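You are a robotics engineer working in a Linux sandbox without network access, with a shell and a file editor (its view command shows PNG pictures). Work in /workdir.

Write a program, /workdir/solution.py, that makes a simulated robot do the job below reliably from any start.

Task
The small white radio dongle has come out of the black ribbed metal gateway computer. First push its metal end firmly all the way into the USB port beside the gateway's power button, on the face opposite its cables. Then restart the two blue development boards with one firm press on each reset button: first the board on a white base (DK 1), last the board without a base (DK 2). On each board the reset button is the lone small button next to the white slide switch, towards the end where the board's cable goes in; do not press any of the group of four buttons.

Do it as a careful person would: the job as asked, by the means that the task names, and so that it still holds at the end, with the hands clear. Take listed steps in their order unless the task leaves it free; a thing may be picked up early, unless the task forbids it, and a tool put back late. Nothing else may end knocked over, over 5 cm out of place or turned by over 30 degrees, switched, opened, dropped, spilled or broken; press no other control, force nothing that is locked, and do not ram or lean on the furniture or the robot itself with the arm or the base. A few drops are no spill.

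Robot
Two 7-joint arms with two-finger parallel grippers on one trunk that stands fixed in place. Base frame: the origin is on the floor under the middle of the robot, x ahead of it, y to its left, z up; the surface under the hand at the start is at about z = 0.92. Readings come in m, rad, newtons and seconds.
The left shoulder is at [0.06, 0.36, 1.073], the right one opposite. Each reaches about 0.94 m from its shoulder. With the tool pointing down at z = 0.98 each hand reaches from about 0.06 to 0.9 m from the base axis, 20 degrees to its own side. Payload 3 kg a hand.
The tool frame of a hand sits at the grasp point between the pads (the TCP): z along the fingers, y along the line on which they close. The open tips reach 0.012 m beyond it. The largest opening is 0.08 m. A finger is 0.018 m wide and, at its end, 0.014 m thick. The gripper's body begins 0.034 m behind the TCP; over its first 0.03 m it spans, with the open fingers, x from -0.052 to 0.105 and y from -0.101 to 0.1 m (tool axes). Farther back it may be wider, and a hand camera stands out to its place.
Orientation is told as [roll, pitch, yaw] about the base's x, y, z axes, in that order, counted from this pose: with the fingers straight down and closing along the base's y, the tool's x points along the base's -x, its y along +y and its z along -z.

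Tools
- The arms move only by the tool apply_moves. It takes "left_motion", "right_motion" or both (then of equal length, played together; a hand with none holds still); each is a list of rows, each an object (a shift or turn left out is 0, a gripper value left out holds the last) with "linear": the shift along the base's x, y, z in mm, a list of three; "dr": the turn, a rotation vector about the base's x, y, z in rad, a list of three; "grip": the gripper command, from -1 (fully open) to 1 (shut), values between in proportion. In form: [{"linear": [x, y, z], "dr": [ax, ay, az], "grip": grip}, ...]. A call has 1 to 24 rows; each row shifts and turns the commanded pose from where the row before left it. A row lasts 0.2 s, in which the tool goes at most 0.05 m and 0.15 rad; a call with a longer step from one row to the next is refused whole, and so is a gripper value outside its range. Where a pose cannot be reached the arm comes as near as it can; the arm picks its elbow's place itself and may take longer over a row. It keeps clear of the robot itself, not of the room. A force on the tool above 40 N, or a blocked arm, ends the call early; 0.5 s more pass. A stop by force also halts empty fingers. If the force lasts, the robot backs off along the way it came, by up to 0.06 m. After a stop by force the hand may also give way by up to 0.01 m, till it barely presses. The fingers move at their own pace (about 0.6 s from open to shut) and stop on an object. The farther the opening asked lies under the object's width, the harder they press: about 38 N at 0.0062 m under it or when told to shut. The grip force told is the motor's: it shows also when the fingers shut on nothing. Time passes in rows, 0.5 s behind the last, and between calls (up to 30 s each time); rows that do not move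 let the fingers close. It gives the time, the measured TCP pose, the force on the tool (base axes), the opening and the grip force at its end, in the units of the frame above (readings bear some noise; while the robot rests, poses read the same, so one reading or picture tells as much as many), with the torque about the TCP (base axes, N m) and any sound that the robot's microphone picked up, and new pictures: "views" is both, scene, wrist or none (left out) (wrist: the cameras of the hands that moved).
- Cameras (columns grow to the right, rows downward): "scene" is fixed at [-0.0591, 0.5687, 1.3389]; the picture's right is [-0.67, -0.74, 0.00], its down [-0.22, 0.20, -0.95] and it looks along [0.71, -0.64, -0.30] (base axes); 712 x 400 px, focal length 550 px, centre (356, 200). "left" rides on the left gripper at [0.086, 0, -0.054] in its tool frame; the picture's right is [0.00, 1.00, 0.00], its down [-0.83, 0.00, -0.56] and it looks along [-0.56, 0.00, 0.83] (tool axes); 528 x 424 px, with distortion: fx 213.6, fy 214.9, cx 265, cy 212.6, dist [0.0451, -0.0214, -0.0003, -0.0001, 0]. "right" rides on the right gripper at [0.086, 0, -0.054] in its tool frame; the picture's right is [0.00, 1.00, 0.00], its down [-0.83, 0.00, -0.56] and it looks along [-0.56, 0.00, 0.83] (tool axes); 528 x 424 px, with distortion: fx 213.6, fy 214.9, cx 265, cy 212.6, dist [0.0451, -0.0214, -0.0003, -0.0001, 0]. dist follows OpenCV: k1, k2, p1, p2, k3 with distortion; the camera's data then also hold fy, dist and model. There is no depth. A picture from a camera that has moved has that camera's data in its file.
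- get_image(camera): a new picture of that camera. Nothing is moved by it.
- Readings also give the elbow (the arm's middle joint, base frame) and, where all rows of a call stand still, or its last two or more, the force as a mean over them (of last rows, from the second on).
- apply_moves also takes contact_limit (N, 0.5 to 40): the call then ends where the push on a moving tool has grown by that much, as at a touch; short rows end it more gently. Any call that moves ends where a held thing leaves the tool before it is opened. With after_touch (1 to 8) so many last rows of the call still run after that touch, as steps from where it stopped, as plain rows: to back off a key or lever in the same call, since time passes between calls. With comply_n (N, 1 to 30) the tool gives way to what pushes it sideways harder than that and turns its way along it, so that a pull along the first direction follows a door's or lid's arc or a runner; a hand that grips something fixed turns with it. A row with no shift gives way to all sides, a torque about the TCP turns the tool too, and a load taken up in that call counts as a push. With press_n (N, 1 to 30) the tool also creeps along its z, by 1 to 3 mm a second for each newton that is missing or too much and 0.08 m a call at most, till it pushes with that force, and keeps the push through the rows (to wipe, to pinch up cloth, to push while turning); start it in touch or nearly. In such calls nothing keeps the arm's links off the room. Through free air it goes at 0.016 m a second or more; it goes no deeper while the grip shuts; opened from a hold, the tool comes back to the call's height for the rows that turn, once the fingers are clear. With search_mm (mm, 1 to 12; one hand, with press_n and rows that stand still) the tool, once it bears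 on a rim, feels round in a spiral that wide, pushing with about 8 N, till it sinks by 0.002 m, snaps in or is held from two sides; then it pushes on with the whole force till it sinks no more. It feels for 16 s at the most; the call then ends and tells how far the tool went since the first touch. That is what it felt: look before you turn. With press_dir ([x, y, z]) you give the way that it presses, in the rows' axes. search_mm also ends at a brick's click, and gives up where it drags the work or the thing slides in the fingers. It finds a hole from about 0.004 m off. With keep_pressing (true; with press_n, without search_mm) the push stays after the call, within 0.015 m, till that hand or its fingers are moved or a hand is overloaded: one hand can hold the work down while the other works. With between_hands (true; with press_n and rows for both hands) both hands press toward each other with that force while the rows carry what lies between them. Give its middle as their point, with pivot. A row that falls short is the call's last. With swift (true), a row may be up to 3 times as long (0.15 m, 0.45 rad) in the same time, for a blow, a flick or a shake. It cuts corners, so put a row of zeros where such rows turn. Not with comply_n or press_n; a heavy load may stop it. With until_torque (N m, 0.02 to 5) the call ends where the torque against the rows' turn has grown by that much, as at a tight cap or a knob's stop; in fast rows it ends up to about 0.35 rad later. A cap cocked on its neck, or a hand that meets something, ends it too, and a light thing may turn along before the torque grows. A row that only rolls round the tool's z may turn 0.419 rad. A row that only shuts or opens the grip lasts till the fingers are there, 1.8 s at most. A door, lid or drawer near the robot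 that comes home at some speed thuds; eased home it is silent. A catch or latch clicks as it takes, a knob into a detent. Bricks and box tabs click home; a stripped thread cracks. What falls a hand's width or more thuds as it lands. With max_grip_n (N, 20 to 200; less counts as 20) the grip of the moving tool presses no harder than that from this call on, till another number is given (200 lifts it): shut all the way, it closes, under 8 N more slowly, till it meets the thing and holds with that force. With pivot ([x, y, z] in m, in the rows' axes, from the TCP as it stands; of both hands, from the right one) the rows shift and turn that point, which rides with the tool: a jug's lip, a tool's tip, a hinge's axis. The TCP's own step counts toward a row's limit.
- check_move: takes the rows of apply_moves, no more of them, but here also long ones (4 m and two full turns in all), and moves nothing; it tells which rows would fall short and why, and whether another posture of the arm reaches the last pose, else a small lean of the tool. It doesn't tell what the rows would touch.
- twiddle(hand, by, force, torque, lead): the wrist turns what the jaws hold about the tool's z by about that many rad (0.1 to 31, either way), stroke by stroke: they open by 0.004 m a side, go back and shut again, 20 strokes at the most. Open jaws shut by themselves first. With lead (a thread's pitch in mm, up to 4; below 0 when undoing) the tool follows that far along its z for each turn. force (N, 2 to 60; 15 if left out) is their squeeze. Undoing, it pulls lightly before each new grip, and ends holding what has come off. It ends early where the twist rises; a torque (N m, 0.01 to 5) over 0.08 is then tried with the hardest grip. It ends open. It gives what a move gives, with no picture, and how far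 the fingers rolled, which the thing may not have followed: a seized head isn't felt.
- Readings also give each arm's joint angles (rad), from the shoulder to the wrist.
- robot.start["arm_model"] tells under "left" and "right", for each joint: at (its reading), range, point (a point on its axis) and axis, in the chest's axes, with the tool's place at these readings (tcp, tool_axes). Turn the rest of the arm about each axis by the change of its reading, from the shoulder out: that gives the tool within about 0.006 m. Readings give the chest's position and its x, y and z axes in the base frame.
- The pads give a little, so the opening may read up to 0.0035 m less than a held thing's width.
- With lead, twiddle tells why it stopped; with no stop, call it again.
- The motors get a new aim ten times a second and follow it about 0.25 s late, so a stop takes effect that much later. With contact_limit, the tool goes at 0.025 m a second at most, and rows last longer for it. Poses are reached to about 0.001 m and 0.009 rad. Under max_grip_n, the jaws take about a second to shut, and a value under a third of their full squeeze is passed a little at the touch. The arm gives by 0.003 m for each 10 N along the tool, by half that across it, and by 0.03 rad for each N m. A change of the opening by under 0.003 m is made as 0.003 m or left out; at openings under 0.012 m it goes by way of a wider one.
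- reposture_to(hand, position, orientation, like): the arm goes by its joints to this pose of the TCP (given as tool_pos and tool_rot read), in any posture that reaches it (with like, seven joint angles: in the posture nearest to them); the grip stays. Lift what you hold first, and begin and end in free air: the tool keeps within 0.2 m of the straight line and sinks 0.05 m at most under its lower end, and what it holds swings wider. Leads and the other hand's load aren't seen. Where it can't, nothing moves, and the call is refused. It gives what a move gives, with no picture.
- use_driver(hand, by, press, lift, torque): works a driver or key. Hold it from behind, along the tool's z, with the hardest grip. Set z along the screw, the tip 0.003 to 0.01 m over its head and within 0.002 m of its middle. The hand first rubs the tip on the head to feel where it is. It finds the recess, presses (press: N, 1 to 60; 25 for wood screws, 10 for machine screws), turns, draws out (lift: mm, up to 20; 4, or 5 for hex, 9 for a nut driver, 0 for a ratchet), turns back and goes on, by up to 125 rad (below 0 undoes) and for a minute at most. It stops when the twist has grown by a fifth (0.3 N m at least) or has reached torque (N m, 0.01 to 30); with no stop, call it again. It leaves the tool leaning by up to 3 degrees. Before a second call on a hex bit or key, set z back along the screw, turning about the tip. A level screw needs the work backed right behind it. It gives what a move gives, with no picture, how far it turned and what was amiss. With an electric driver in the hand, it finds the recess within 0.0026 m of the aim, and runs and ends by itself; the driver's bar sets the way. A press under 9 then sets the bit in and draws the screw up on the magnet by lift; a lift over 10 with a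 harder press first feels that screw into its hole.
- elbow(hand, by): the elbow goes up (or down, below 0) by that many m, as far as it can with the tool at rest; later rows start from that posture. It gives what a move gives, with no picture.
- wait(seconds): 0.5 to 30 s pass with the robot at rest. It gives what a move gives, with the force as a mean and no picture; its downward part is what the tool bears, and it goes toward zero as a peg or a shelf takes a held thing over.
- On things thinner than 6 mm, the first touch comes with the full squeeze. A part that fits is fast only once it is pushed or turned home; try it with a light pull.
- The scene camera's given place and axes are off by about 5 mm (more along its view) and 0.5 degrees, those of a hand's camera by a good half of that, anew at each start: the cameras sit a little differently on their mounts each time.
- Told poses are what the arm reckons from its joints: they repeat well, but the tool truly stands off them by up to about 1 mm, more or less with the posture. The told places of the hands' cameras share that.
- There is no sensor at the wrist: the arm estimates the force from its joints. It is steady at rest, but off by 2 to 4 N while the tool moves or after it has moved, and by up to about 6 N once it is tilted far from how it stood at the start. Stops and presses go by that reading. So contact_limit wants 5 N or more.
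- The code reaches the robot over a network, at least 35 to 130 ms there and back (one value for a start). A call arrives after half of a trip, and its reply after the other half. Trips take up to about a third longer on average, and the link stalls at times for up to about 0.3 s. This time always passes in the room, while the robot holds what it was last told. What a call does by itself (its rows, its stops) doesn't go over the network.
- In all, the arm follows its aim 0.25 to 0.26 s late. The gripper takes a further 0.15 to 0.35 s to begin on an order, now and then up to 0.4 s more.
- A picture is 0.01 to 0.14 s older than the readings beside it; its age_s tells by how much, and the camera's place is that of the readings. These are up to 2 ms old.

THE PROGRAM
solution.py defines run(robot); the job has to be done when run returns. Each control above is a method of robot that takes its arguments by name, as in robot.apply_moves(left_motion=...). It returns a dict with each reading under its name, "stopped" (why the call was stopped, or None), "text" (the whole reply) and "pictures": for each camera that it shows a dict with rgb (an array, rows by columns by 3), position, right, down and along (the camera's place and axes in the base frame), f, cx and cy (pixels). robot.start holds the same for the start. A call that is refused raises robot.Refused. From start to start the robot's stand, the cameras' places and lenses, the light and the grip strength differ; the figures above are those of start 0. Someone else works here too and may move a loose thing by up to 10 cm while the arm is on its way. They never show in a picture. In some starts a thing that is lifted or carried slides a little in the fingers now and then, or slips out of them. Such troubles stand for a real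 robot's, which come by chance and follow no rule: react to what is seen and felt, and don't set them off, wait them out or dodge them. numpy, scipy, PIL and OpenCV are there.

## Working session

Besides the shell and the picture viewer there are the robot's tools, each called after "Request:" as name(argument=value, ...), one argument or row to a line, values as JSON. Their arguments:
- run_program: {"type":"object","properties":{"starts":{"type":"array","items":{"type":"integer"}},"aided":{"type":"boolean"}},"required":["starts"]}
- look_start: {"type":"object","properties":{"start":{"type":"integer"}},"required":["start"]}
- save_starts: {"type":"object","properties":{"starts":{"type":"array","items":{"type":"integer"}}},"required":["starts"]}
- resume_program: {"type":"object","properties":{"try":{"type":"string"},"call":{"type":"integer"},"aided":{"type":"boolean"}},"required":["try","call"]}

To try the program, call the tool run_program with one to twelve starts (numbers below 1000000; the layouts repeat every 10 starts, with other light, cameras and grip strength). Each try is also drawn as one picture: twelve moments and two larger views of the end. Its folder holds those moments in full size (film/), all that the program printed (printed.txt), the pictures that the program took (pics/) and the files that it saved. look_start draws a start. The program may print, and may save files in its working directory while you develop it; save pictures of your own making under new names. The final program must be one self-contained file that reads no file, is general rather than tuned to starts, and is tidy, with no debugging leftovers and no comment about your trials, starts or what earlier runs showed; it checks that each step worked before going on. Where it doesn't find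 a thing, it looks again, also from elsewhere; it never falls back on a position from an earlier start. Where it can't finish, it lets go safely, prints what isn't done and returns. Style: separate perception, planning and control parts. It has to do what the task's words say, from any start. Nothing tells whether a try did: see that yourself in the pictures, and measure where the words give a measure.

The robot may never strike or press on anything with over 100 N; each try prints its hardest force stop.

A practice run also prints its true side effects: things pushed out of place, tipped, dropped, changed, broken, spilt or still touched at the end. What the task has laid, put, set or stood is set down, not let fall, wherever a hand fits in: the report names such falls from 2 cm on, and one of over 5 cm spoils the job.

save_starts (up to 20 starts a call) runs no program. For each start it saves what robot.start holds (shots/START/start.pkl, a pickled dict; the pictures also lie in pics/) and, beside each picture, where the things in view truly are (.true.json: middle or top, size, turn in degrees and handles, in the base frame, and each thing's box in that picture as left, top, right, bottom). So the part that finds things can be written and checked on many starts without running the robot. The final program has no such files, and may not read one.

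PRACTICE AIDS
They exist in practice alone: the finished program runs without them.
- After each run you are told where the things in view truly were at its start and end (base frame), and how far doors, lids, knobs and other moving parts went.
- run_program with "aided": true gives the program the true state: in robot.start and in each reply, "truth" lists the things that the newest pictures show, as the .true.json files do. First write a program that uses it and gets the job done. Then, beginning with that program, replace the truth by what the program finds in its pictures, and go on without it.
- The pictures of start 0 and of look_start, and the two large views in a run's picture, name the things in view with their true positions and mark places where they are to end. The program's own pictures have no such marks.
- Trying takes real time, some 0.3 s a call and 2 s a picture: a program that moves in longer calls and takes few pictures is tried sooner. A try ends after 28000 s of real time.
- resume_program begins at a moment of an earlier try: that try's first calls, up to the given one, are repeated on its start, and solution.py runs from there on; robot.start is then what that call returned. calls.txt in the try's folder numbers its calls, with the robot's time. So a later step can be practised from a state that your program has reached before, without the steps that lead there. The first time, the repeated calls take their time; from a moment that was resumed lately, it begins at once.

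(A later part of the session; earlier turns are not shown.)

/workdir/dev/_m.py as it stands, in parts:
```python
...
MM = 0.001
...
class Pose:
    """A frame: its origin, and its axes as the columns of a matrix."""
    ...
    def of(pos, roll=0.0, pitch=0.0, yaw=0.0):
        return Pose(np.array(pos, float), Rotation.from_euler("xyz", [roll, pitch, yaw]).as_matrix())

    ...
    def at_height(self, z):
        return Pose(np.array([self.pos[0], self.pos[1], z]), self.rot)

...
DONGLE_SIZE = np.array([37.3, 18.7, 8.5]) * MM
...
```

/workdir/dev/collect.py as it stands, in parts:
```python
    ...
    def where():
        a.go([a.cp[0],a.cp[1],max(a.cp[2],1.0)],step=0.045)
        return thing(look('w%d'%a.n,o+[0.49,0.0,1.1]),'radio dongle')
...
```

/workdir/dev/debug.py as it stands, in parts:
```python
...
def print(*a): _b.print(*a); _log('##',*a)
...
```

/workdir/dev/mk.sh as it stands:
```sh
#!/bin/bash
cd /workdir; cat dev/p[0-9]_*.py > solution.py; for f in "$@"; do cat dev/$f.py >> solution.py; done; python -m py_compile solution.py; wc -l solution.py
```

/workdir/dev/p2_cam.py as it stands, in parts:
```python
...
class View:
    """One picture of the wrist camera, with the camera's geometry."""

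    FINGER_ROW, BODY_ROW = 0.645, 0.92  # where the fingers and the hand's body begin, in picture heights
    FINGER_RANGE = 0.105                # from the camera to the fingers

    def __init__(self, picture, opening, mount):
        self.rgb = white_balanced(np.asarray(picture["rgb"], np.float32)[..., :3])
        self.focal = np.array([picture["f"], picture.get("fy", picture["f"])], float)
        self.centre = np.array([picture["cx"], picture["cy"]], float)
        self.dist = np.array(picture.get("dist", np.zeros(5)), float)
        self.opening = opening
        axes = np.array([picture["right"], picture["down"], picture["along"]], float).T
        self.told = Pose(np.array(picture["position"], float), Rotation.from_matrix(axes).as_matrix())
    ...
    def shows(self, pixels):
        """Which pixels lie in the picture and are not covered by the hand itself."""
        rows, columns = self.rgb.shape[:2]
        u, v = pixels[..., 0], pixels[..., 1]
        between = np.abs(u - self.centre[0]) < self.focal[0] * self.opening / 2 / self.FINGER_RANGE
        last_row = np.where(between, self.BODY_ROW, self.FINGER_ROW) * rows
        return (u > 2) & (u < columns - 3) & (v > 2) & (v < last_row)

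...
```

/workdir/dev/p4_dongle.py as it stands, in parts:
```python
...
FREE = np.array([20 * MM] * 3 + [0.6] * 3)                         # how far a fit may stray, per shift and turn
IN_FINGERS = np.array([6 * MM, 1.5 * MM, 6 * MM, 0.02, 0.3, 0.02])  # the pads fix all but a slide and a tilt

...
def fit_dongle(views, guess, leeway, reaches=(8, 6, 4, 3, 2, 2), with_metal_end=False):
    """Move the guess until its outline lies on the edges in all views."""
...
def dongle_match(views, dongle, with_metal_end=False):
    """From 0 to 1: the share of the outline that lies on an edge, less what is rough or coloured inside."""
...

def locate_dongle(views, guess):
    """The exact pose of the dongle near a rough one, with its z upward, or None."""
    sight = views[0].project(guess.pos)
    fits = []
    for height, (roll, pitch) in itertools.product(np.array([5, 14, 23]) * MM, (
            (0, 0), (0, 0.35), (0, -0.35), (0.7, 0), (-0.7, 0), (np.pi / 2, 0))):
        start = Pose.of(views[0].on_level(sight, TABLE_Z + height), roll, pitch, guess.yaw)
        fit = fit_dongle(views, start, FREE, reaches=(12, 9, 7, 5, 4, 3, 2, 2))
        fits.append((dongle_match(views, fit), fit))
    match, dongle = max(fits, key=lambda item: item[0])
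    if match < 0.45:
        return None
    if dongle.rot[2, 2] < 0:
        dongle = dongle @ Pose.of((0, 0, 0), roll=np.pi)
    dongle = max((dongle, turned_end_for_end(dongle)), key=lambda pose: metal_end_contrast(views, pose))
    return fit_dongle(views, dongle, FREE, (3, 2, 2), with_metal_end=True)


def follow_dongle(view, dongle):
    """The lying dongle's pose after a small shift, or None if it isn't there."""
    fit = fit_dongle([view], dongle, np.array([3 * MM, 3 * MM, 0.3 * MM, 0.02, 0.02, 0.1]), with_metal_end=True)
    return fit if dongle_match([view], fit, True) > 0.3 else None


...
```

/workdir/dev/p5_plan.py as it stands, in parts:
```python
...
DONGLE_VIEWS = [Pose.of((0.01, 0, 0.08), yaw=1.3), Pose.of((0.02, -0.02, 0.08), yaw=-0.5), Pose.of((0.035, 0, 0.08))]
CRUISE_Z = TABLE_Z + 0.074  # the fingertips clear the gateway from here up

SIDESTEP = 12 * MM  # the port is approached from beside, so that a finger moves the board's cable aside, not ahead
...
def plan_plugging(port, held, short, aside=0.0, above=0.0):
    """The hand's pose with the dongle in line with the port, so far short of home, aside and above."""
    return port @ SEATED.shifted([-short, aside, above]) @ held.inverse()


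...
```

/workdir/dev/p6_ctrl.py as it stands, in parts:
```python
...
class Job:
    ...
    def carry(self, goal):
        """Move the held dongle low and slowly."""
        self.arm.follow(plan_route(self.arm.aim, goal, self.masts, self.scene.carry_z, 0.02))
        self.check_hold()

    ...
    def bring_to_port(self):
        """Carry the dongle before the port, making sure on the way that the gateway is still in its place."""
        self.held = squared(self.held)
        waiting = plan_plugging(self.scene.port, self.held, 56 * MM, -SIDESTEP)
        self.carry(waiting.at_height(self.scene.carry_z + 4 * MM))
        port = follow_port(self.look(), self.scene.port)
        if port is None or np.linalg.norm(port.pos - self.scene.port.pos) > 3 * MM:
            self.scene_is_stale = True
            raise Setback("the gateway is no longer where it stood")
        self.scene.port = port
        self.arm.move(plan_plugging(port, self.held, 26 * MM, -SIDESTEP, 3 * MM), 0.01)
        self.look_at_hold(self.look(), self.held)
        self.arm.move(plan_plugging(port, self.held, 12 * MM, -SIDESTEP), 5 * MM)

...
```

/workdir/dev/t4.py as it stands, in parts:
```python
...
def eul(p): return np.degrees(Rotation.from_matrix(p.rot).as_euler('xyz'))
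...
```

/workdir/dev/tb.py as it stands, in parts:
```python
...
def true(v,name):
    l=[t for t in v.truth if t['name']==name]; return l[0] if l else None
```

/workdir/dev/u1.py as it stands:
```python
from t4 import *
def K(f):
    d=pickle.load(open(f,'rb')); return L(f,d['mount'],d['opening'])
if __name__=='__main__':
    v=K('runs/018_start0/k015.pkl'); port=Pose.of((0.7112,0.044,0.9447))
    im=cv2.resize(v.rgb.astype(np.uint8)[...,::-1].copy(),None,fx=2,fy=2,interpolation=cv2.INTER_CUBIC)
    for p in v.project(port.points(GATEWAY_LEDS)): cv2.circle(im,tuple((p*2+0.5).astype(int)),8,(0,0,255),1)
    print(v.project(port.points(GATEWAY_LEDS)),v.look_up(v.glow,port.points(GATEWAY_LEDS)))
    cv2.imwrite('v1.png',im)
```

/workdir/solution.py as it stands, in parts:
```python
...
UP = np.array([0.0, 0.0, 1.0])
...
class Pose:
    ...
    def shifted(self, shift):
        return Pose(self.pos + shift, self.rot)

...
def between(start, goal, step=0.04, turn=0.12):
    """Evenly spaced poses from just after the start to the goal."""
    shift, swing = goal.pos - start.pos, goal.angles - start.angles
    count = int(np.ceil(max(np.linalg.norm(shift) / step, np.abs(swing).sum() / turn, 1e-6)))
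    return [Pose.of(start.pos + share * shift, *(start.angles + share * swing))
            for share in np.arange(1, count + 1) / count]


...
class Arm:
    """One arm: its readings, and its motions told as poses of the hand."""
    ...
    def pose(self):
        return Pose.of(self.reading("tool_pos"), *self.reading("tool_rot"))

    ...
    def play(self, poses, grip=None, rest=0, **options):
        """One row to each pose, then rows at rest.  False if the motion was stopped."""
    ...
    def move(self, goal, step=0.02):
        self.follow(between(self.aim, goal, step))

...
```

```bash
cd /workdir; python - <<'E'
import re
def sub(f,a,b,n=1):
    s=open(f).read(); assert s.count(a)>=1,(f,a); open(f,'w').write(s.replace(a,b))
sub('dev/p2_cam.py','''    FINGER_ROW, BODY_ROW = 0.645, 0.92  # where the fingers and the hand's body begin, in picture heights
    FINGER_RANGE = 0.105                # from the camera to the fingers
''','''    PAD_ROW, SHANK_ROW, BODY_ROW = 0.645, 0.78, 0.92  # where these parts of the hand begin, in picture heights
    FINGER_RANGE = 0.105                              # from the camera to the fingers
    SHANK_SETBACK = 9 * MM                            # the shanks stand so much farther out than the pads
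''')
sub('dev/p2_cam.py','''        between = np.abs(u - self.centre[0]) < self.focal[0] * self.opening / 2 / self.FINGER_RANGE
        last_row = np.where(between, self.BODY_ROW, self.FINGER_ROW) * rows
''','''        half_gap = self.opening / 2 + self.SHANK_SETBACK * (v > self.SHANK_ROW * rows)
        in_gap = np.abs(u - self.centre[0]) < self.focal[0] * half_gap / self.FINGER_RANGE
        last_row = np.where(in_gap, self.BODY_ROW, self.PAD_ROW) * rows
''')
sub('dev/p5_plan.py','''CRUISE_Z =''','''PORT_CHECK_VIEW = Pose.of((-0.068, -0.002, 0))  # shows the LEDs between the shut fingers
CRUISE_Z =''')
sub('dev/p6_ctrl.py','''        waiting = plan_plugging(self.scene.port, self.held, 56 * MM, -SIDESTEP)
        self.carry(waiting.at_height(self.scene.carry_z + 4 * MM))
''','''        self.carry((self.scene.port @ PORT_CHECK_VIEW).at_height(self.scene.carry_z + 4 * MM))
''')
sub('dev/p4_dongle.py','''def locate_dongle(views, guess):''','''def settled(views, dongle, mat_z):
    """The pose lying flat on the mat, if that suits the views about as well as the given one."""
    flat = Pose.of(dongle.pos, yaw=dongle.yaw).at_height(mat_z + DONGLE_SIZE[2] / 2)
    if dongle.rot[2, 2] < 0.99 or abs(dongle.pos[2] - flat.pos[2]) > 3.5 * MM:
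        return dongle
    flat = fit_dongle(views, flat, LYING, (3, 2, 2), with_metal_end=True)
    return flat if dongle_match(views, flat, True) > dongle_match(views, dongle, True) - 0.1 else dongle


def locate_dongle(views, guess, mat_z):''')
sub('dev/p4_dongle.py','''    return fit_dongle(views, dongle, FREE, (3, 2, 2), with_metal_end=True)
''','''    return settled(views, fit_dongle(views, dongle, FREE, (3, 2, 2), with_metal_end=True), mat_z)
''')
sub('dev/p4_dongle.py','''np.array([3 * MM, 3 * MM, 0.3 * MM, 0.02, 0.02, 0.1]), with''','''LYING, with''')
sub('dev/p4_dongle.py','''IN_FINGERS =''','''LYING = np.array([3 * MM, 3 * MM, 0.05 * MM, 0.005, 0.005, 0.1])     # what it lies on fixes its height and tilt
IN_FINGERS =''')
sub('dev/p6_ctrl.py','locate_dongle(views, guess)','locate_dongle(views, guess, self.scene.mat_z)')
E
cat > dev/u2.py <<'E'
from u1 import *
import re
run=sys.argv[1]
lines=open(run+'/log.txt').read().splitlines(); pics=[]
for l in lines:
    m=re.match(r'  pic (k\d+)',l)
    if m: pics.append(m.group(1))
    if '> locate_dongle <' in l:
        V=[K(f'{run}/{p}.pkl') for p in pics[-3:]]; T=true(V[0],'radio dongle')
        d=fit_dongle(V,Pose.of(T['centre'],yaw=np.radians(T['yaw']+90)),FREE,(4,3,2,2),True); s=settled(V,d,0.92)
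        f=fit_dongle(V,Pose.of(d.pos,yaw=d.yaw).at_height(0.92425),LYING,(3,2,2),True)
        print(T['centre'],(d.pos-T['centre'])*1e3,(s.pos-T['centre'])*1e3,eul(s),round(dongle_match(V,d,True),2),round(dongle_match(V,f,True),2))
E
cd dev; python u2.py runs/018_start0; cd ..; dev/mk.sh debug
```

```text
[0.431, 0.05, 0.924] [0.13 0.66 0.48] [0.16 0.69 0.26] [-0.03  0.07 -0.03] 0.86 0.85
[0.445, 0.015, 0.924] [-0.03  0.32  0.75] [0.08 0.37 0.26] [-0.04  0.04  0.12] 0.85 0.84
[0.446, 0.015, 0.924] [-0.3   1.34  0.99] [-0.12  1.37  0.27] [0.01 0.02 0.18] 0.83 0.82
[0.46, 0.076, 0.924] [0.3  0.59 0.93] [0.51 0.63 0.27] [-0.01  0.04  0.44] 0.89 0.85
[0.445, 0.014, 0.924] [0.29 0.62 1.87] [0.29 0.62 1.87] [-2.18  1.29  0.18] 0.86 0.68
[0.443, 0.014, 0.924] [ 0.7  -0.06  1.36] [ 0.88 -0.09  0.27] [ 0.02  0.04 -0.33] 0.85 0.78
[0.445, 0.015, 0.924] [-0.27  0.91 -0.6 ] [-0.27  0.91 -0.6 ] [-3.55  0.07 -0.13] 0.86 0.75
[0.444, 0.013, 0.924] [0.06 0.95 0.76] [0.17 0.99 0.27] [-0.02  0.04  0.02] 0.79 0.75
[0.445, 0.015, 0.924] [0.38 0.97 1.4 ] [0.71 1.06 0.28] [-0.01 -0.03 -0.2 ] 0.81 0.79
[0.447, 0.015, 0.924] [0.17 0.82 0.37] [0.09 0.83 0.25] [-0.03  0.1   0.25] 0.86 0.85
[0.446, 0.014, 0.924] [0.1  0.84 0.64] [0.25 0.86 0.26] [-0.02  0.04  0.01] 0.81 0.75
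[0.445, 0.013, 0.924] [0.68 0.13 1.12] [0.92 0.12 0.27] [0.04 0.   0.14] 0.84 0.82
[0.446, 0.014, 0.924] [-0.22  0.68  1.73] [-0.22  0.68  1.73] [-1.47  0.41  0.29] 0.87 0.7
[0.446, 0.014, 0.924] [0.21 0.7  0.54] [0.28 0.72 0.26] [-0.04  0.05 -0.16] 0.84 0.83
[0.444, 0.015, 0.924] [0.14 0.49 3.17] [0.14 0.49 3.17] [-4.08  2.74  0.  ] 0.82 0.51
[0.445, 0.015, 0.924] [0.08 0.38 1.22] [0.4  0.39 0.28] [ 0.   -0.02 -0.54] 0.86 0.84
1335 solution.py
```

Request:
run_program(
  starts=[0],
  aided=true,
)

```text
start 0: the program ran to its end; ended at 117 s after 94 calls; force stops 0; side effects: none; picture: runs/019_start0/film.png
truly, at the start (base frame, m): radio dongle middle [0.431, 0.05, 0.924], turned -90.0 degrees; gateway front port middle [0.712, 0.044, 0.944], turned -90.0 degrees; antenna middle [0.593, 0.27, 1.052], turned -90.0 degrees; antenna middle [0.593, 0.321, 1.052], turned -90.0 degrees; antenna middle [0.592, 0.218, 1.053], turned -90.0 degrees; antenna middle [0.643, 0.269, 1.052], turned -90.0 degrees; antenna middle [0.644, 0.321, 1.053], turned -90.0 degrees; pack 02 battery plug middle [0.572, 0.428, 1.032], turned -179.0 degrees; antenna middle [0.592, 0.167, 1.052], turned -90.0 degrees; antenna middle [0.643, 0.218, 1.052], turned -90.0 degrees; battery lead middle [0.564, 0.418, 0.997]; antenna middle [0.642, 0.166, 1.053], turned -90.0 degrees; laptop lid middle [0.736, -0.425, 1.07], turned to 113.5 degrees (shut 0.0, open 135.0); laptop escape key middle [0.636, -0.255, 0.948], slid to -0.0 (shut 0.0, open 0.002); sensor node middle [0.573, 0.27, 0.94], turned -90.0 degrees; sensor node middle [0.574, 0.321, 0.94], turned -90.0 degrees
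truly, at the end (base frame, m): radio dongle middle [0.696, 0.046, 0.944], turned -91.0 degrees; pack 02 battery plug middle [0.572, 0.428, 1.032], turned -179.0 degrees; ribbon cable connector middle [0.518, -0.084, 0.923], turned -35.0 degrees; development board middle [0.568, -0.029, 0.926], turned -92.0 degrees; antenna middle [0.592, 0.167, 1.052], turned -90.0 degrees; ribbon cable middle [0.566, -0.078, 0.922]; battery lead middle [0.564, 0.418, 0.997]; pack 01 battery plug middle [0.554, 0.5, 0.99], turned -174.0 degrees; antenna middle [0.593, 0.321, 1.052], turned -90.0 degrees; development board middle [0.574, 0.056, 0.929], turned -88.0 degrees; ribbon cable connector middle [0.614, -0.082, 0.923], turned -65.0 degrees; antistatic bag middle [0.607, -0.172, 0.929], turned -90.0 degrees; antenna middle [0.642, 0.166, 1.053], turned -90.0 degrees; antenna middle [0.593, 0.27, 1.052], turned -90.0 degrees; antenna middle [0.592, 0.218, 1.053], turned -90.0 degrees; battery lead middle [0.554, 0.472, 0.956]
truly, parts that move: laptop lid turns from 0 (shut) to 135 (open) degrees: 113.5 at the start, 113.5 to 113.5 on the way, 113.5 at the end; laptop escape key slides from 0 (shut) to 2 (open) mm: -0 at the start, -0 to -0 on the way, -0 at the end; laptop refresh key slides from 0 (shut) to 2 (open) mm: -0 at the start, -0 to -0 on the way, -0 at the end; laptop space key slides from 0 (shut) to 2 (open) mm: -0 at the start, -0 to -0 on the way, -0 at the end; laptop enter key slides from 0 (shut) to 2 (open) mm: -0 at the start, -0 to -0 on the way, -0 at the end; left board reset button slides from 0 (shut) to 1 (open) mm: -0 at the start, -0 to 0.8 on the way, -0 at the end; right board reset button slides from 0 (shut) to 1 (open) mm: -0 at the start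, -0 to 0.8 on the way, -0 at the end; right board switch slides from 0 (shut) to 5 (open) mm: 5 at the start, 5 to 5 on the way, 5 at the end
Done: park the left hand.
Done: plug the dongle into the gateway.
Done: restart DK 1.
Done: restart DK 2.
```

```bash
cd /workdir; n=$(grep -n ">> pick_up" runs/019_start0/log.txt | head -1| cut -d: -f1); tail -n +$n runs/019_start0/log.txt | cut -c1-150
```

```text
>> pick_up
  > plan_grasp <[434.2  50.5 935.4] [ 0.   0.1 -0.2]> open 39 merit 10.3
 41.7 [433.3  49.  960.4] [-0. -0.  0.] F[ 1.6 -1.2  0.7] w79.9 g0  
 43.3 [433.4  48.9 960.3] [-0.  0.  0.] F[ 1.4 -1.   0.9] w38.3 g0  
  pic k014 ([0.431, 0.05, 0.924], 0.0, 90)
  > follow_dongle <[430.6  50.7 926.4] [-0.   0.2 -0. ]>
 44.2 [432.9  48.9 943.5] [-0.  0.  0.] F[ 1.1  0.  -0.1] w38.3 g0  
 45.0 [435.1  51.  944. ] [0. 0. 0.] F[-0.4 -0.5  0. ] w38.3 g0  
 45.7 [434.1  50.  942.4] [-0. -0. -0.] F[0.4 0.4 1.5] w38.3 g0  
 47.3 [434.2  50.2 934.8] [-0. -0. -0.] F[ 0.1 -0.1  1.6] w38.3 g0  
 48.9 [434.2  50.2 934.7] [-0. -0. -0.] F[ 0.1 -0.2  1.5] w18.1 g38  
>> bring_to_port
 52.1 [642.8  41.2 966.8] [-0. -0. -0.] F[ 0.5 -0.9  0.4] w18.1 g38  
  pic k015 ([0.64, 0.042, 0.956], 0.0, 90)
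  > follow_port <[711.8  43.8 945.7] [ 0.   0.  -0.2]>
 53.3 [668.5  30.9 956.9] [-0. -0. -1.] F[ 0.6  0.1 -0.9] w18.1 g38  
  pic k016 ([0.665, 0.031, 0.947], 0.0, 90)
  > locate_in_hand <[-3.3  0.5 -8.3] [ 0.   0.6 -0.3]>
  > blend_holds <[-3.2  0.5 -8.3] [0.  0.4 0. ]>
 54.7 [682.3  30.9 954.2] [-0. -1. -1.] F[-2.1 -0.5 -0.1] w18.1 g38  
>> enter_port
 55.9 [682.4  42.2 954.1] [-0. -1. -1.] F[ 0.3 -1.2 -1.8] w18.1 g38  
 56.6 [684.1  43.5 953.9] [ 0. -0. -0.] F[-0.6 -1.4 -0.3] w18.1 g38  
 57.4 [682.7  43.5 954.1] [-0. -0. -0.] F[-0.4 -0.1 -0.2] w18.1 g37  
 59.2 [693.3  43.8 953.7] [-0. -0. -0.] F[-0.1 -0.9  0.5] w18.1 g38  
 60.8 [693.4  44.  953.2] [-0. -1. -0.] F[-2.7 -2.7  7.8] w18.1 g38  
<< enter_port True
>> push_home
 61.9 [693.5  44.1 953.2] [-0. -1. -0.] F[-7.6 -4.8 10.6] w18.1 g38  
 63.1 [693.6  44.3 953.2] [-1. -0. -0.] F[-12.   -6.6  11.6] w18.1 g37  
 64.3 [693.6  44.3 953.1] [-1. -0. -0.] F[-14.4  -6.6  13.3] w18.1 g38  
 65.4 [695.   44.9 953. ] [-1. -0. -0.] F[-17.1  -6.9  14.6] w18.1 g38  
 66.6 [696.1  45.2 952.7] [-0. -0. -0.] F[-17.4  -5.5  14.7] w18.1 g38  
 67.8 [697.   45.3 952.9] [-0. -0.  0.] F[-19.6  -6.2  16.7] w18.1 g38  
 69.0 [698.4  45.5 953.4] [-0. -0. -0.] F[-21.   -5.7  19.7] w18.1 g38  heard: snap
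<< push_home True
 70.5 [698.8  45.4 953.9] [-0. -0. -0.] F[ 1.9 -0.8  2.8] w18.1 g38  
 71.6 [697.2  45.9 953.3] [-1.  0. -0.] F[ 0.6 -0.5  0.2] w28.1 g0  
 73.4 [ 687.4   42.9 1003.6] [-1.  0. -0.] F[ 0.3  0.8 -0.4] w28.1 g0  
>> dongle_is_seated
 75.0 [ 687.3   43.  1003.4] [-1.  0. -0.] F[ 0.6  0.7 -0.1] w79.9 g0  
 76.5 [651.2  34.7 995.3] [-0.  0. -0.] F[ 1.4 -0.8  0. ] w79.9 g0  
  pic k017 ([0.696, 0.046, 0.944], -1.0, 90)
 78.9 [680.5  14.2 996.4] [-0.  0. 29.] F[-1.3  0.2 -0.1] w79.9 g0  
  pic k018 ([0.696, 0.046, 0.944], -1.0, 90)
 81.3 [ 730.9   29.6 1001. ] [-0.  0.  0.] F[ 0.3  1.1 -0.3] w79.9 g0  
  pic k019 ([0.696, 0.046, 0.944], -1.0, 90)
<< dongle_is_seated True
## Done: plug the dongle into the gateway.
 82.2 [ 731.    29.6 1000.9] [-0.  0.  0.] F[ 0.2  1.1 -0.4] w79.9 g0  
 85.4 [519.1  79.5 994.7] [-1.  0. 88.] F[ 1.5 -0.8  0.2] w79.9 g0  
  pic k020 ([0.696, 0.046, 0.944], -1.0, 90)
  > follow_board <[574.5  55.2 933.5] [0.  0.  2.2]>
 86.5 [519.   79.4 971.2] [-0.  0. 92.] F[-0.4  0.5 -0.4] w79.9 g0  
  pic k021 ([0.696, 0.046, 0.944], -1.0, 90)
  > follow_board <[575.4  55.9 933.5] [0.  0.  3.2]>
 87.3 [519.1  79.4 956.2] [-0. -0. 93.] F[-1.   0.9  0.2] w79.9 g0  
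 88.1 [520.8  79.3 953.9] [-0. -0. 93.] F[0.6 0.7 0.2] w79.9 g0  
 89.0 [521.4  78.8 955.2] [ 0.  0. 93.] F[ 0.4 -0.2 -0.7] w79.9 g0  
>> press
 92.7 [521.   78.3 946.8] [-0.  0. 93.] F[-0.9 -0.1  1.5] w79.9 g0  the force on the tool changed by  heard: click, click
 93.8 [521.2  78.4 946.5] [-0.  0. 93.] F[-0.9 -1.6  5.2] w79.9 g0  
 95.0 [521.4  78.5 946.2] [-1.  0. 93.] F[-2.1 -2.5  8.2] w79.7 g0  
 96.2 [521.5  78.6 945.9] [-1.  0. 93.] F[-3.9 -4.  11.7] w79.4 g0  
 97.3 [520.5  79.1 977.8] [ 0.  0. 93.] F[ 0.   0.4 -0.6] w79.9 g0  
<< press True
## Done: restart DK 1.
 98.1 [520.4  79.2 978.1] [ 0.  0. 93.] F[ 0.   0.4 -0.4] w79.9 g0  
100.4 [515.3  -1.9 986.1] [ 0.  0. 89.] F[ 0.7 -1.3 -0.6] w79.9 g0  
  pic k022 ([0.696, 0.046, 0.944], -1.0, 90)
  > follow_board <[568.3 -30.1 926.5] [ 0.   0.  -1.5]>
101.8 [514.3  -1.6 963.1] [ 0.  0. 89.] F[ 0.2 -0.6  0.7] w79.9 g0  
  pic k023 ([0.696, 0.046, 0.944], -1.0, 90)
  > follow_board <[568.3 -31.1 926.5] [ 0.   0.  -1.5]>
102.7 [515.4  -2.4 947.7] [ 0.  0. 89.] F[ 0.4  0.  -0.4] w79.9 g0  
103.5 [515.   -3.9 947.4] [ 0. -0. 89.] F[0.7 0.5 0.3] w79.9 g0  
104.2 [515.8  -3.6 948.1] [-0.  0. 89.] F[-0.8  0.7 -1.3] w79.9 g0  
>> press
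107.9 [515.4  -3.6 940.1] [-0.  0. 88.] F[-1.4  0.4  3.1] w79.9 g0  the force on the tool changed by  heard: click
109.0 [515.6  -3.5 939.1] [-1.  0. 88.] F[-2.3 -0.3  4.9] w79.9 g0  heard: click
110.2 [515.7  -3.4 938.8] [-1.  0. 88.] F[-3.  -1.6  8.2] w79.7 g0  
111.4 [515.9  -3.5 938.4] [-1.  0. 88.] F[-5.  -2.9 12.2] w79.4 g0  
112.6 [515.6  -3.8 970.8] [ 0.  0. 89.] F[ 0.7  0.5 -1.4] w79.9 g0  
<< press True
## Done: restart DK 2.
113.5 [515.6  -4.  992.6] [ 0.  0. 89.] F[-0.4  1.1 -1.4] w79.9 g0  
116.7 [ 420.3  -39.9 1198.5] [ 0. -0. -0.] F[ 0.3  0.  -0.2] w79.9 g0  
```

View /workdir/runs/019_start0/film.png

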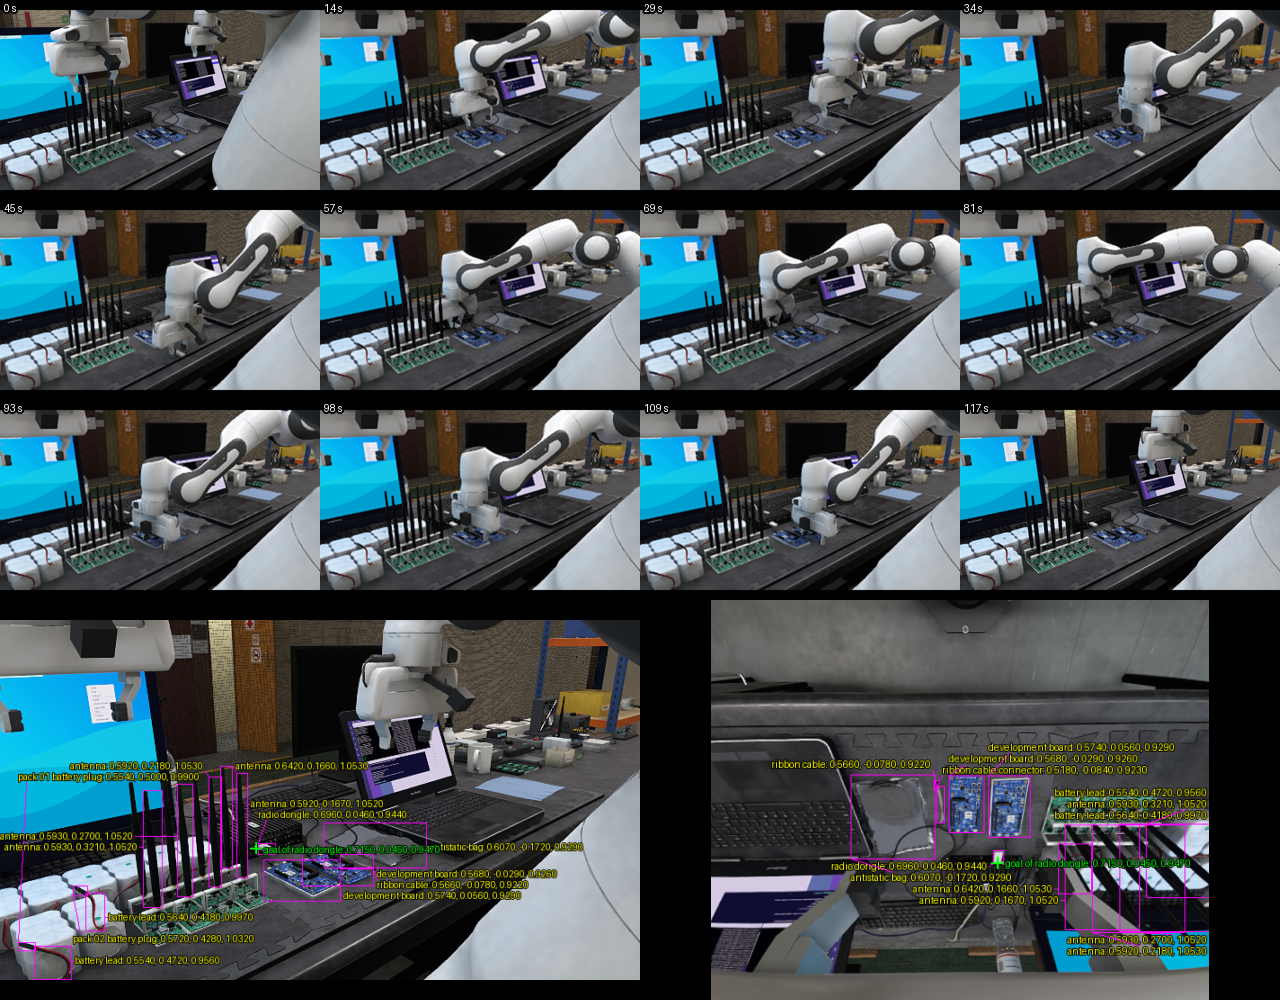

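```bash
cd /workdir; head -32 runs/019_start0/log.txt | cut -c1-150; grep -l click runs/*/*.txt; for f in $(grep -l click runs/0{02,03,04,05,06,07,08,09,10,11,12,13,14,15,16}*/*.txt 2>/dev/null | head -6); do echo == $f; grep -B4 -A5 click $f | cut -c1-200 | head -40; done
```

```text
  2.0 [ 419.5  449.5 1279.6] [-0. -0.  0.] F[ 0.6 -0.5  0.7] w79.9 g0  
## Done: park the left hand.
  2.7 [ 609.7 -270.7 1213.3] [-0.  0.  0.] F[ 0.1 -0.2 -0.2] w79.9 g0  
  4.9 [ 419.7  -40.2 1199.5] [-0. -0.  0.] F[ 0.6 -0.3  0.9] w79.9 g0  
  pic k000 ([0.431, 0.05, 0.924], 0.0, 90)
  > spot_boards [<[578.9  52.6 928. ] [ 0.   0.  -0.8]> <[568.8 -30.1 928. ] [ 0.   0.  -1.5]>]
  7.0 [ 603.3    0.7 1017.7] [-0.  0. -1.] F[1.  0.9 0.9] w79.9 g0  
  pic k001 ([0.431, 0.05, 0.924], 0.0, 90)
 10.5 [564.4  51.7 998. ] [ 0.  0. 89.] F[ 1.6 -1.4  0.9] w79.9 g0  
  pic k002 ([0.431, 0.05, 0.924], 0.0, 90)
 14.3 [564.1  21.  997.8] [-0. 17. -1.] F[ 0.5 -0.1  0.6] w79.9 g0  
  pic k003 ([0.431, 0.05, 0.924], 0.0, 90)
 16.6 [602.7 -40.1 998.2] [ -0.  -0. -36.] F[-0.2  0.4 -0.4] w79.9 g0  
  pic k004 ([0.431, 0.05, 0.924], 0.0, 90)
 18.8 [623.5  19.4 997.6] [ -0. -14.  -1.] F[-0.8 -0.4  0.2] w79.9 g0  
  pic k005 ([0.431, 0.05, 0.924], 0.0, 90)
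  > calibrate_mount [ 0.1 -1.5 -4.7  2.2  4.3  9. ]
  > locate_board <[568.8 -29.6 926.5] [ 0.   0.  -1.5]>
  > locate_board <[572.5  51.5 933.5] [ 0.   0.  -1.8]>
>> identify_port
  > find_port <[710.7  43.9 946.3] [ 0.   0.  -0.2]>
 21.4 [649.9  33.7 995.9] [0. 0. 0.] F[-0.2 -0.4  0.5] w79.9 g0  
  pic k006 ([0.431, 0.05, 0.924], 0.0, 90)
 23.0 [679.9  13.2 995.8] [-0.  0. 29.] F[ 0.   0.  -0.4] w79.9 g0  
  pic k007 ([0.431, 0.05, 0.924], 0.0, 90)
 24.7 [ 730.1   28.4 1001. ] [ 0.  0. -0.] F[-1.1 -1.   1. ] w79.9 g0  
  pic k008 ([0.431, 0.05, 0.924], 0.0, 90)
<< identify_port <[711.8  44.  945.7] [ 0.   0.  -0.2]>
  > spot_dongles [<[434.   53.5 919.8] [-3.6  3.8  0.5]>]
>> find_dongle
 26.2 [ 730.1   28.2 1001.4] [0. 0. 0.] F[-0.9 -1.1  0.9] w79.9 g0  
 28.5 [ 383.1   32.2 1089.8] [ 0. -0.  0.] F[0.8 1.5 0.6] w79.9 g0  
runs/011_start1/log.txt
runs/011_start2/log.txt
runs/011_start4/log.txt
runs/011_start5/log.txt
runs/019_start0/log.txt
== runs/011_start1/log.txt
t 38.1 p [0.4215, -0.0187, 0.9792] rot [0.002, 0.002, 1.57] F [0.9, -0.8, 1.3] T [0.12, -0.03, 0.08] w 0.08 0.1 stop 
t 39.0 p [0.4205, -0.0189, 0.9553] rot [0.0, 0.0, 1.57] F [1.2, -0.7, -0.2] T [0.17, -0.05, -0.03] w 0.08 0.0 stop 
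t 40.0 p [0.4206, -0.019, 0.9553] rot [0.0, 0.0, 1.57] F [1.2, -0.7, -0.4] T [0.17, -0.05, -0.04] w 0.08 0.0 stop 
t 42.0 p [0.4213, -0.0189, 0.9474] rot [-0.002, 0.0, 1.57] F [-1.5, -0.9, 3.0] T [0.16, -0.28, -0.09] w 0.08 0.1 stop stopped in row 7 (right hand): the force on the tool changed
   EXTRA ['heard: click', "stopped in row 7 (right hand): the force on the tool changed by as much as was asked; the commanded pose now lies on the row's line, as far along as the tool got"]
t 43.3 p [0.4211, -0.0186, 0.9465] rot [-0.003, 0.0, 1.571] F [-1.1, -1.9, 3.2] T [0.15, -0.26, -0.12] w 0.08 0.1 stop 
   EXTRA ['heard: click']
   TRUE right board reset button [0.461, -0.104, 0.927] None None -0.0
t 44.7 p [0.4211, -0.0186, 0.9462] rot [-0.005, 0.0, 1.571] F [-2.1, -1.5, 4.5] T [0.04, -0.35, -0.12] w 0.0798 0.0 stop 
   TRUE right board reset button [0.461, -0.104, 0.927] None None -0.0
t 46.0 p [0.4212, -0.0186, 0.9459] rot [-0.012, 0.0, 1.569] F [-3.5, -2.5, 8.4] T [0.03, -0.51, -0.17] w 0.0796 0.1 stop 
   TRUE right board reset button [0.461, -0.104, 0.927] None None -0.0
--
t 51.2 p [0.415, -0.1035, 0.9692] rot [0.0, -0.002, 1.573] F [-0.7, 0.0, -1.4] T [0.07, -0.04, -0.01] w 0.08 0.1 stop 
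t 52.1 p [0.4155, -0.1039, 0.9458] rot [0.0, 0.0, 1.571] F [-0.4, 0.5, -0.6] T [0.02, -0.08, 0.06] w 0.08 0.0 stop 
t 53.1 p [0.4154, -0.104, 0.9459] rot [0.0, 0.0, 1.571] F [-0.4, 0.6, -0.8] T [0.01, -0.08, 0.06] w 0.08 0.0 stop 
t 54.8 p [0.4155, -0.1039, 0.9401] rot [-0.002, 0.0, 1.571] F [-0.1, 0.3, 2.5] T [-0.06, -0.1, 0.05] w 0.08 0.0 stop stopped in row 5 (right hand): the force on the tool changed
   EXTRA ['heard: click', "stopped in row 5 (right hand): the force on the tool changed by as much as was asked; the commanded pose now lies on the row's line, as far along as the tool got"]
t 56.1 p [0.4155, -0.1037, 0.9395] rot [-0.004, 0.0, 1.571] F [-0.5, -1.3, 4.7] T [0.1, -0.14, 0.04] w 0.08 0.1 stop 
   EXTRA ['heard: click']
   TRUE left board reset button [0.466, -0.019, 0.934] None None -0.0
t 57.5 p [0.4155, -0.1036, 0.9392] rot [-0.009, 0.0, 1.571] F [-1.7, -2.1, 7.9] T [0.09, -0.26, 0.01] w 0.0796 0.1 stop 
   TRUE left board reset button [0.466, -0.019, 0.934] None None -0.0
t 58.9 p [0.4156, -0.1035, 0.939] rot [-0.014, -0.002, 1.569] F [-2.8, -2.6, 10.5] T [0.08, -0.37, -0.02] w 0.0796 0.0 stop 
   TRUE left board reset button [0.466, -0.019, 0.934] None None -0.0
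== runs/011_start2/log.txt
t 17.1 p [0.4696, -0.0224, 0.9773] rot [-0.002, 0.003, 1.569] F [-0.9, -1.1, 0.3] T [0.04, -0.24, -0.08] w 0.0801 0.0 stop 
t 17.9 p [0.4688, -0.0221, 0.9532] rot [-0.002, 0.002, 1.571] F [-0.6, -0.7, 0.9] T [0.07, -0.11, 0.04] w 0.0801 0.0 stop 
t 18.8 p [0.4691, -0.0225, 0.9534] rot [-0.002, 0.002, 1.569] F [-0.5, -0.7, 0.9] T [0.06, -0.11, 0.03] w 0.0801 0.1 stop 
t 20.6 p [0.4691, -0.0226, 0.947] rot [-0.005, 0.002, 1.569] F [0.3, -0.9, 2.1] T [0.04, 0.01, -0.04] w 0.0799 0.1 stop stopped in row 6 (right hand): the force on the tool changed
   EXTRA ['heard: click', "stopped in row 6 (right hand): the force on the tool changed by as much as was asked; the commanded pose now lies on the row's line, as far along as the tool got"]
t 21.8 p [0.469, -0.0226, 0.9467] rot [-0.007, 0.002, 1.569] F [-0.6, -1.3, 3.8] T [0.04, -0.08, -0.06] w 0.0799 0.0 stop 
   EXTRA ['heard: click']
   TRUE right board reset button [0.511, -0.104, 0.927] None None -0.0
t 23.2 p [0.469, -0.0225, 0.9464] rot [-0.01, 0.002, 1.567] F [-1.7, -2.0, 6.9] T [0.03, -0.23, -0.09] w 0.0797 0.1 stop 
   TRUE right board reset button [0.511, -0.104, 0.927] None None -0.0
t 24.5 p [0.4691, -0.0225, 0.9462] rot [-0.016, 0.002, 1.567] F [-2.3, -2.4, 9.3] T [0.02, -0.32, -0.1] w 0.0797 0.1 stop 
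   TRUE right board reset button [0.511, -0.104, 0.927] None None -0.0
--
t 29.3 p [0.4658, -0.1044, 0.9692] rot [-0.002, -0.002, 1.569] F [-0.5, 1.5, 0.7] T [-0.14, -0.09, -0.1] w 0.0801 0.0 stop 
t 30.0 p [0.4656, -0.1043, 0.9457] rot [-0.002, 0.002, 1.569] F [-0.3, 0.4, 0.8] T [-0.11, -0.08, 0.04] w 0.0801 0.0 stop 
t 31.0 p [0.4657, -0.1042, 0.9457] rot [-0.002, 0.002, 1.569] F [-0.1, 0.4, 0.6] T [-0.14, -0.05, 0.02] w 0.0801 0.0 stop 
t 32.8 p [0.4658, -0.1041, 0.9402] rot [-0.005, 0.002, 1.569] F [-1.0, 0.8, 3.2] T [-0.07, -0.21, -0.06] w 0.0799 0.1 stop stopped in row 6 (right hand): the force on the tool changed
   EXTRA ['heard: click', "stopped in row 6 (right hand): the force on the tool changed by as much as was asked; the commanded pose now lies on the row's line, as far along as the tool got"]
t 33.9 p [0.4658, -0.1039, 0.9396] rot [-0.007, 0.002, 1.569] F [-1.5, -0.5, 4.6] T [0.03, -0.26, -0.1] w 0.0799 0.1 stop 
   EXTRA ['heard: click']
   TRUE left board reset button [0.515, -0.022, 0.934] None None -0.0
t 35.2 p [0.4659, -0.1039, 0.9393] rot [-0.01, 0.0, 1.567] F [-2.7, -1.2, 7.6] T [0.02, -0.38, -0.14] w 0.0797 0.1 stop 
   TRUE left board reset button [0.515, -0.022, 0.934] None None -0.0
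t 36.5 p [0.466, -0.1038, 0.9391] rot [-0.014, 0.0, 1.567] F [-3.6, -1.7, 10.2] T [0.02, -0.49, -0.14] w 0.0796 0.1 stop 
   TRUE left board reset button [0.515, -0.022, 0.934] None None -0.0
== runs/011_start4/log.txt
t 35.4 p [0.5223, 0.0816, 0.9784] rot [-0.002, 0.0, 1.569] F [0.8, 1.1, 0.8] T [-0.05, 0.11, 0.03] w 0.0796 0.1 stop 
t 36.2 p [0.5218, 0.0815, 0.9542] rot [-0.003, -0.002, 1.571] F [-0.8, 2.5, -2.1] T [-0.38, 0.02, -0.04] w 0.0796 0.1 stop 
t 37.2 p [0.5221, 0.0814, 0.9543] rot [-0.002, -0.002, 1.569] F [-0.2, 2.2, -2.8] T [-0.35, 0.09, -0.04] w 0.0796 0.1 stop 
t 39.1 p [0.5223, 0.0815, 0.9473] rot [-0.005, -0.002, 1.569] F [-1.2, 0.8, -0.4] T [-0.28, -0.02, -0.08] w 0.0795 0.0 stop stopped in row 7 (right hand): the force on the tool changed
   EXTRA ['heard: click', "stopped in row 7 (right hand): the force on the tool changed by as much as was asked; the commanded pose now lies on the row's line, as far along as the tool got"]
t 40.3 p [0.5223, 0.0813, 0.9467] rot [-0.007, -0.002, 1.569] F [-1.3, 0.8, 1.4] T [-0.3, -0.1, -0.06] w 0.0795 0.0 stop 
   EXTRA ['heard: click']
   TRUE right board reset button [0.561, -0.004, 0.927] None None -0.0
t 41.5 p [0.5224, 0.0814, 0.9464] rot [-0.01, -0.002, 1.567] F [-2.4, 0.1, 4.1] T [-0.3, -0.24, -0.07] w 0.0793 0.0 stop 
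   TRUE right board reset button [0.561, -0.004, 0.927] None None -0.0
t 42.8 p [0.5225, 0.0814, 0.9463] rot [-0.014, -0.002, 1.567] F [-3.0, -0.7, 5.9] T [-0.28, -0.29, -0.09] w 0.0792 0.1 stop 
   TRUE right board reset button [0.561, -0.004, 0.927] None None -0.0
--
t 49.1 p [0.5155, -0.0039, 0.9698] rot [-0.003, -0.004, 1.569] F [-1.0, 1.3, -0.2] T [-0.26, 0.05, 0.0] w 0.0796 0.0 stop 
t 49.9 p [0.5149, -0.0035, 0.9446] rot [-0.002, 0.0, 1.569] F [0.4, 2.7, -0.4] T [-0.36, 0.11, 0.05] w 0.0796 0.0 stop 
t 50.9 p [0.5152, -0.0037, 0.945] rot [-0.002, -0.002, 1.569] F [0.6, 2.3, -0.3] T [-0.31, 0.15, 0.07] w 0.0796 0.1 stop 
t 52.6 p [0.5157, -0.0038, 0.9403] rot [-0.007, -0.002, 1.569] F [-0.1, 1.3, 2.4] T [-0.26, 0.09, -0.05] w 0.0796 0.0 stop stopped in row 6 (right hand): the force on the tool changed
   EXTRA ['heard: click', "stopped in row 6 (right hand): the force on the tool changed by as much as was asked; the commanded pose now lies on the row's line, as far along as the tool got"]
t 53.8 p [0.5158, -0.0037, 0.9395] rot [-0.007, -0.002, 1.569] F [-0.8, 0.6, 4.1] T [-0.24, 0.03, -0.02] w 0.0795 0.0 stop 
   EXTRA ['heard: click']
   TRUE left board reset button [0.566, 0.081, 0.934] None None -0.0
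t 55.1 p [0.5159, -0.0037, 0.9391] rot [-0.011, -0.002, 1.569] F [-1.7, -0.1, 6.3] T [-0.21, -0.06, -0.09] w 0.0793 0.0 stop 
   TRUE left board reset button [0.566, 0.081, 0.934] None None -0.0
t 56.4 p [0.5161, -0.0036, 0.939] rot [-0.016, -0.002, 1.567] F [-2.9, -0.9, 8.6] T [-0.23, -0.17, -0.1] w 0.079 0.1 stop 
   TRUE left board reset button [0.566, 0.081, 0.934] None None -0.0
== runs/011_start5/log.txt
t 34.1 p [0.4213, -0.0176, 0.9783] rot [0.0, 0.0, 1.571] F [-0.8, -1.2, -0.4] T [0.16, -0.02, -0.15] w 0.0796 0.0 stop 
t 35.0 p [0.421, -0.0182, 0.9547] rot [0.0, -0.002, 1.571] F [0.5, 0.7, 0.7] T [0.04, 0.24, 0.01] w 0.0796 0.0 stop 
t 36.0 p [0.4213, -0.0183, 0.9549] rot [0.0, -0.002, 1.571] F [0.6, 0.7, 0.8] T [0.04, 0.24, 0.0] w 0.0796 0.0 stop 
t 38.1 p [0.4216, -0.0181, 0.947] rot [-0.003, -0.002, 1.571] F [-0.4, -0.2, 2.5] T [0.19, -0.01, 0.11] w 0.0796 0.1 stop stopped in row 7 (right hand): the force on the tool changed
   EXTRA ['heard: click, click', "stopped in row 7 (right hand): the force on the tool changed by as much as was asked; the commanded pose now lies on the row's line, as far along as the tool got"]
t 39.3 p [0.4217, -0.018, 0.9461] rot [-0.005, -0.002, 1.571] F [-0.6, -0.3, 4.4] T [0.08, -0.04, 0.06] w 0.0796 0.0 stop 
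   TRUE right board reset button [0.461, -0.104, 0.927] None None -0.0
t 40.7 p [0.4218, -0.0179, 0.9459] rot [-0.01, -0.002, 1.569] F [-1.7, -1.1, 7.5] T [0.08, -0.14, 0.03] w 0.0796 0.1 stop 
   TRUE right board reset button [0.461, -0.104, 0.927] None None -0.0
t 42.1 p [0.4218, -0.0178, 0.9457] rot [-0.012, -0.002, 1.568] F [-2.7, -1.9, 9.6] T [0.08, -0.25, 0.01] w 0.0792 0.1 stop 
--
t 47.3 p [0.4146, -0.1049, 0.9695] rot [0.0, -0.005, 1.571] F [-0.1, -0.1, -0.2] T [0.11, 0.21, -0.04] w 0.0796 0.0 stop 
t 48.1 p [0.4151, -0.1039, 0.9463] rot [-0.002, -0.001, 1.571] F [-1.5, -0.8, 0.4] T [0.12, 0.04, -0.13] w 0.0796 0.1 stop 
t 49.2 p [0.4153, -0.1042, 0.9454] rot [0.0, -0.001, 1.571] F [-1.3, 0.0, 0.5] T [0.01, 0.09, -0.12] w 0.0796 0.0 stop 
t 50.9 p [0.4152, -0.1041, 0.9399] rot [-0.003, -0.002, 1.571] F [-0.3, -0.2, 3.0] T [0.07, 0.23, -0.1] w 0.0796 0.2 stop stopped in row 5 (right hand): the force on the tool changed
   EXTRA ['heard: click', "stopped in row 5 (right hand): the force on the tool changed by as much as was asked; the commanded pose now lies on the row's line, as far along as the tool got"]
t 52.2 p [0.4151, -0.1044, 0.9394] rot [-0.005, -0.002, 1.569] F [-0.1, -0.8, 4.9] T [0.09, 0.22, -0.08] w 0.0796 0.0 stop 
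   EXTRA ['heard: click']
   TRUE left board reset button [0.465, -0.019, 0.934] None None -0.0
t 53.5 p [0.4151, -0.1043, 0.9391] rot [-0.01, -0.004, 1.569] F [-1.8, -1.6, 8.2] T [0.09, 0.06, -0.12] w 0.0796 0.0 stop 
   TRUE left board reset button [0.465, -0.019, 0.934] None None -0.0
t 54.9 p [0.4152, -0.1042, 0.9389] rot [-0.014, -0.004, 1.569] F [-2.6, -1.9, 11.0] T [0.07, -0.04, -0.14] w 0.0792 0.0 stop 
   TRUE left board reset button [0.465, -0.019, 0.934] None None -0.0
```

```bash
cd /workdir; grep -n "" runs/019_start0/calls.txt | sed -n '68,80p' | cut -c1-160
cat dev/p[0-9]_*.py > solution.py; cat >> solution.py <<'E'

def run(robot):
    arm=Arm(robot,'right'); np.set_printoptions(precision=1,suppress=True)
    start=arm.pose
    def show(tag): print(tag,arm.pose.pos[2].round(4),arm.force,arm.reply['stopped'],arm.sounds); arm.sounds=''
    show('start')
    arm.play([arm.aim.shifted(-5*MM*UP)],rest=1); show('5')
    for i in range(12):
        arm.play([arm.aim.shifted(-0.75*MM*UP)],rest=1); show(5+0.75*(i+1))
    for i in range(4):
        arm.play([arm.aim.shifted(2.5*MM*UP)],rest=1); show('up')
    arm.move(start); show('top')
    arm.play(between(arm.aim,start.shifted(-14*MM*UP),1*MM),rest=2); show('one stroke')
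    arm.move(start); show('top')
E
```

```text
68:68 85.4 s apply_moves
69:69 85.5 s get_image
70:70 86.5 s apply_moves
71:71 86.5 s get_image
72:72 87.3 s apply_moves
73:73 88.1 s apply_moves
74:74 89.0 s apply_moves
75:75 92.7 s apply_moves
76:76 93.8 s apply_moves
77:77 95.0 s apply_moves
78:78 96.2 s apply_moves
79:79 97.3 s apply_moves
80:80 98.1 s apply_moves
```

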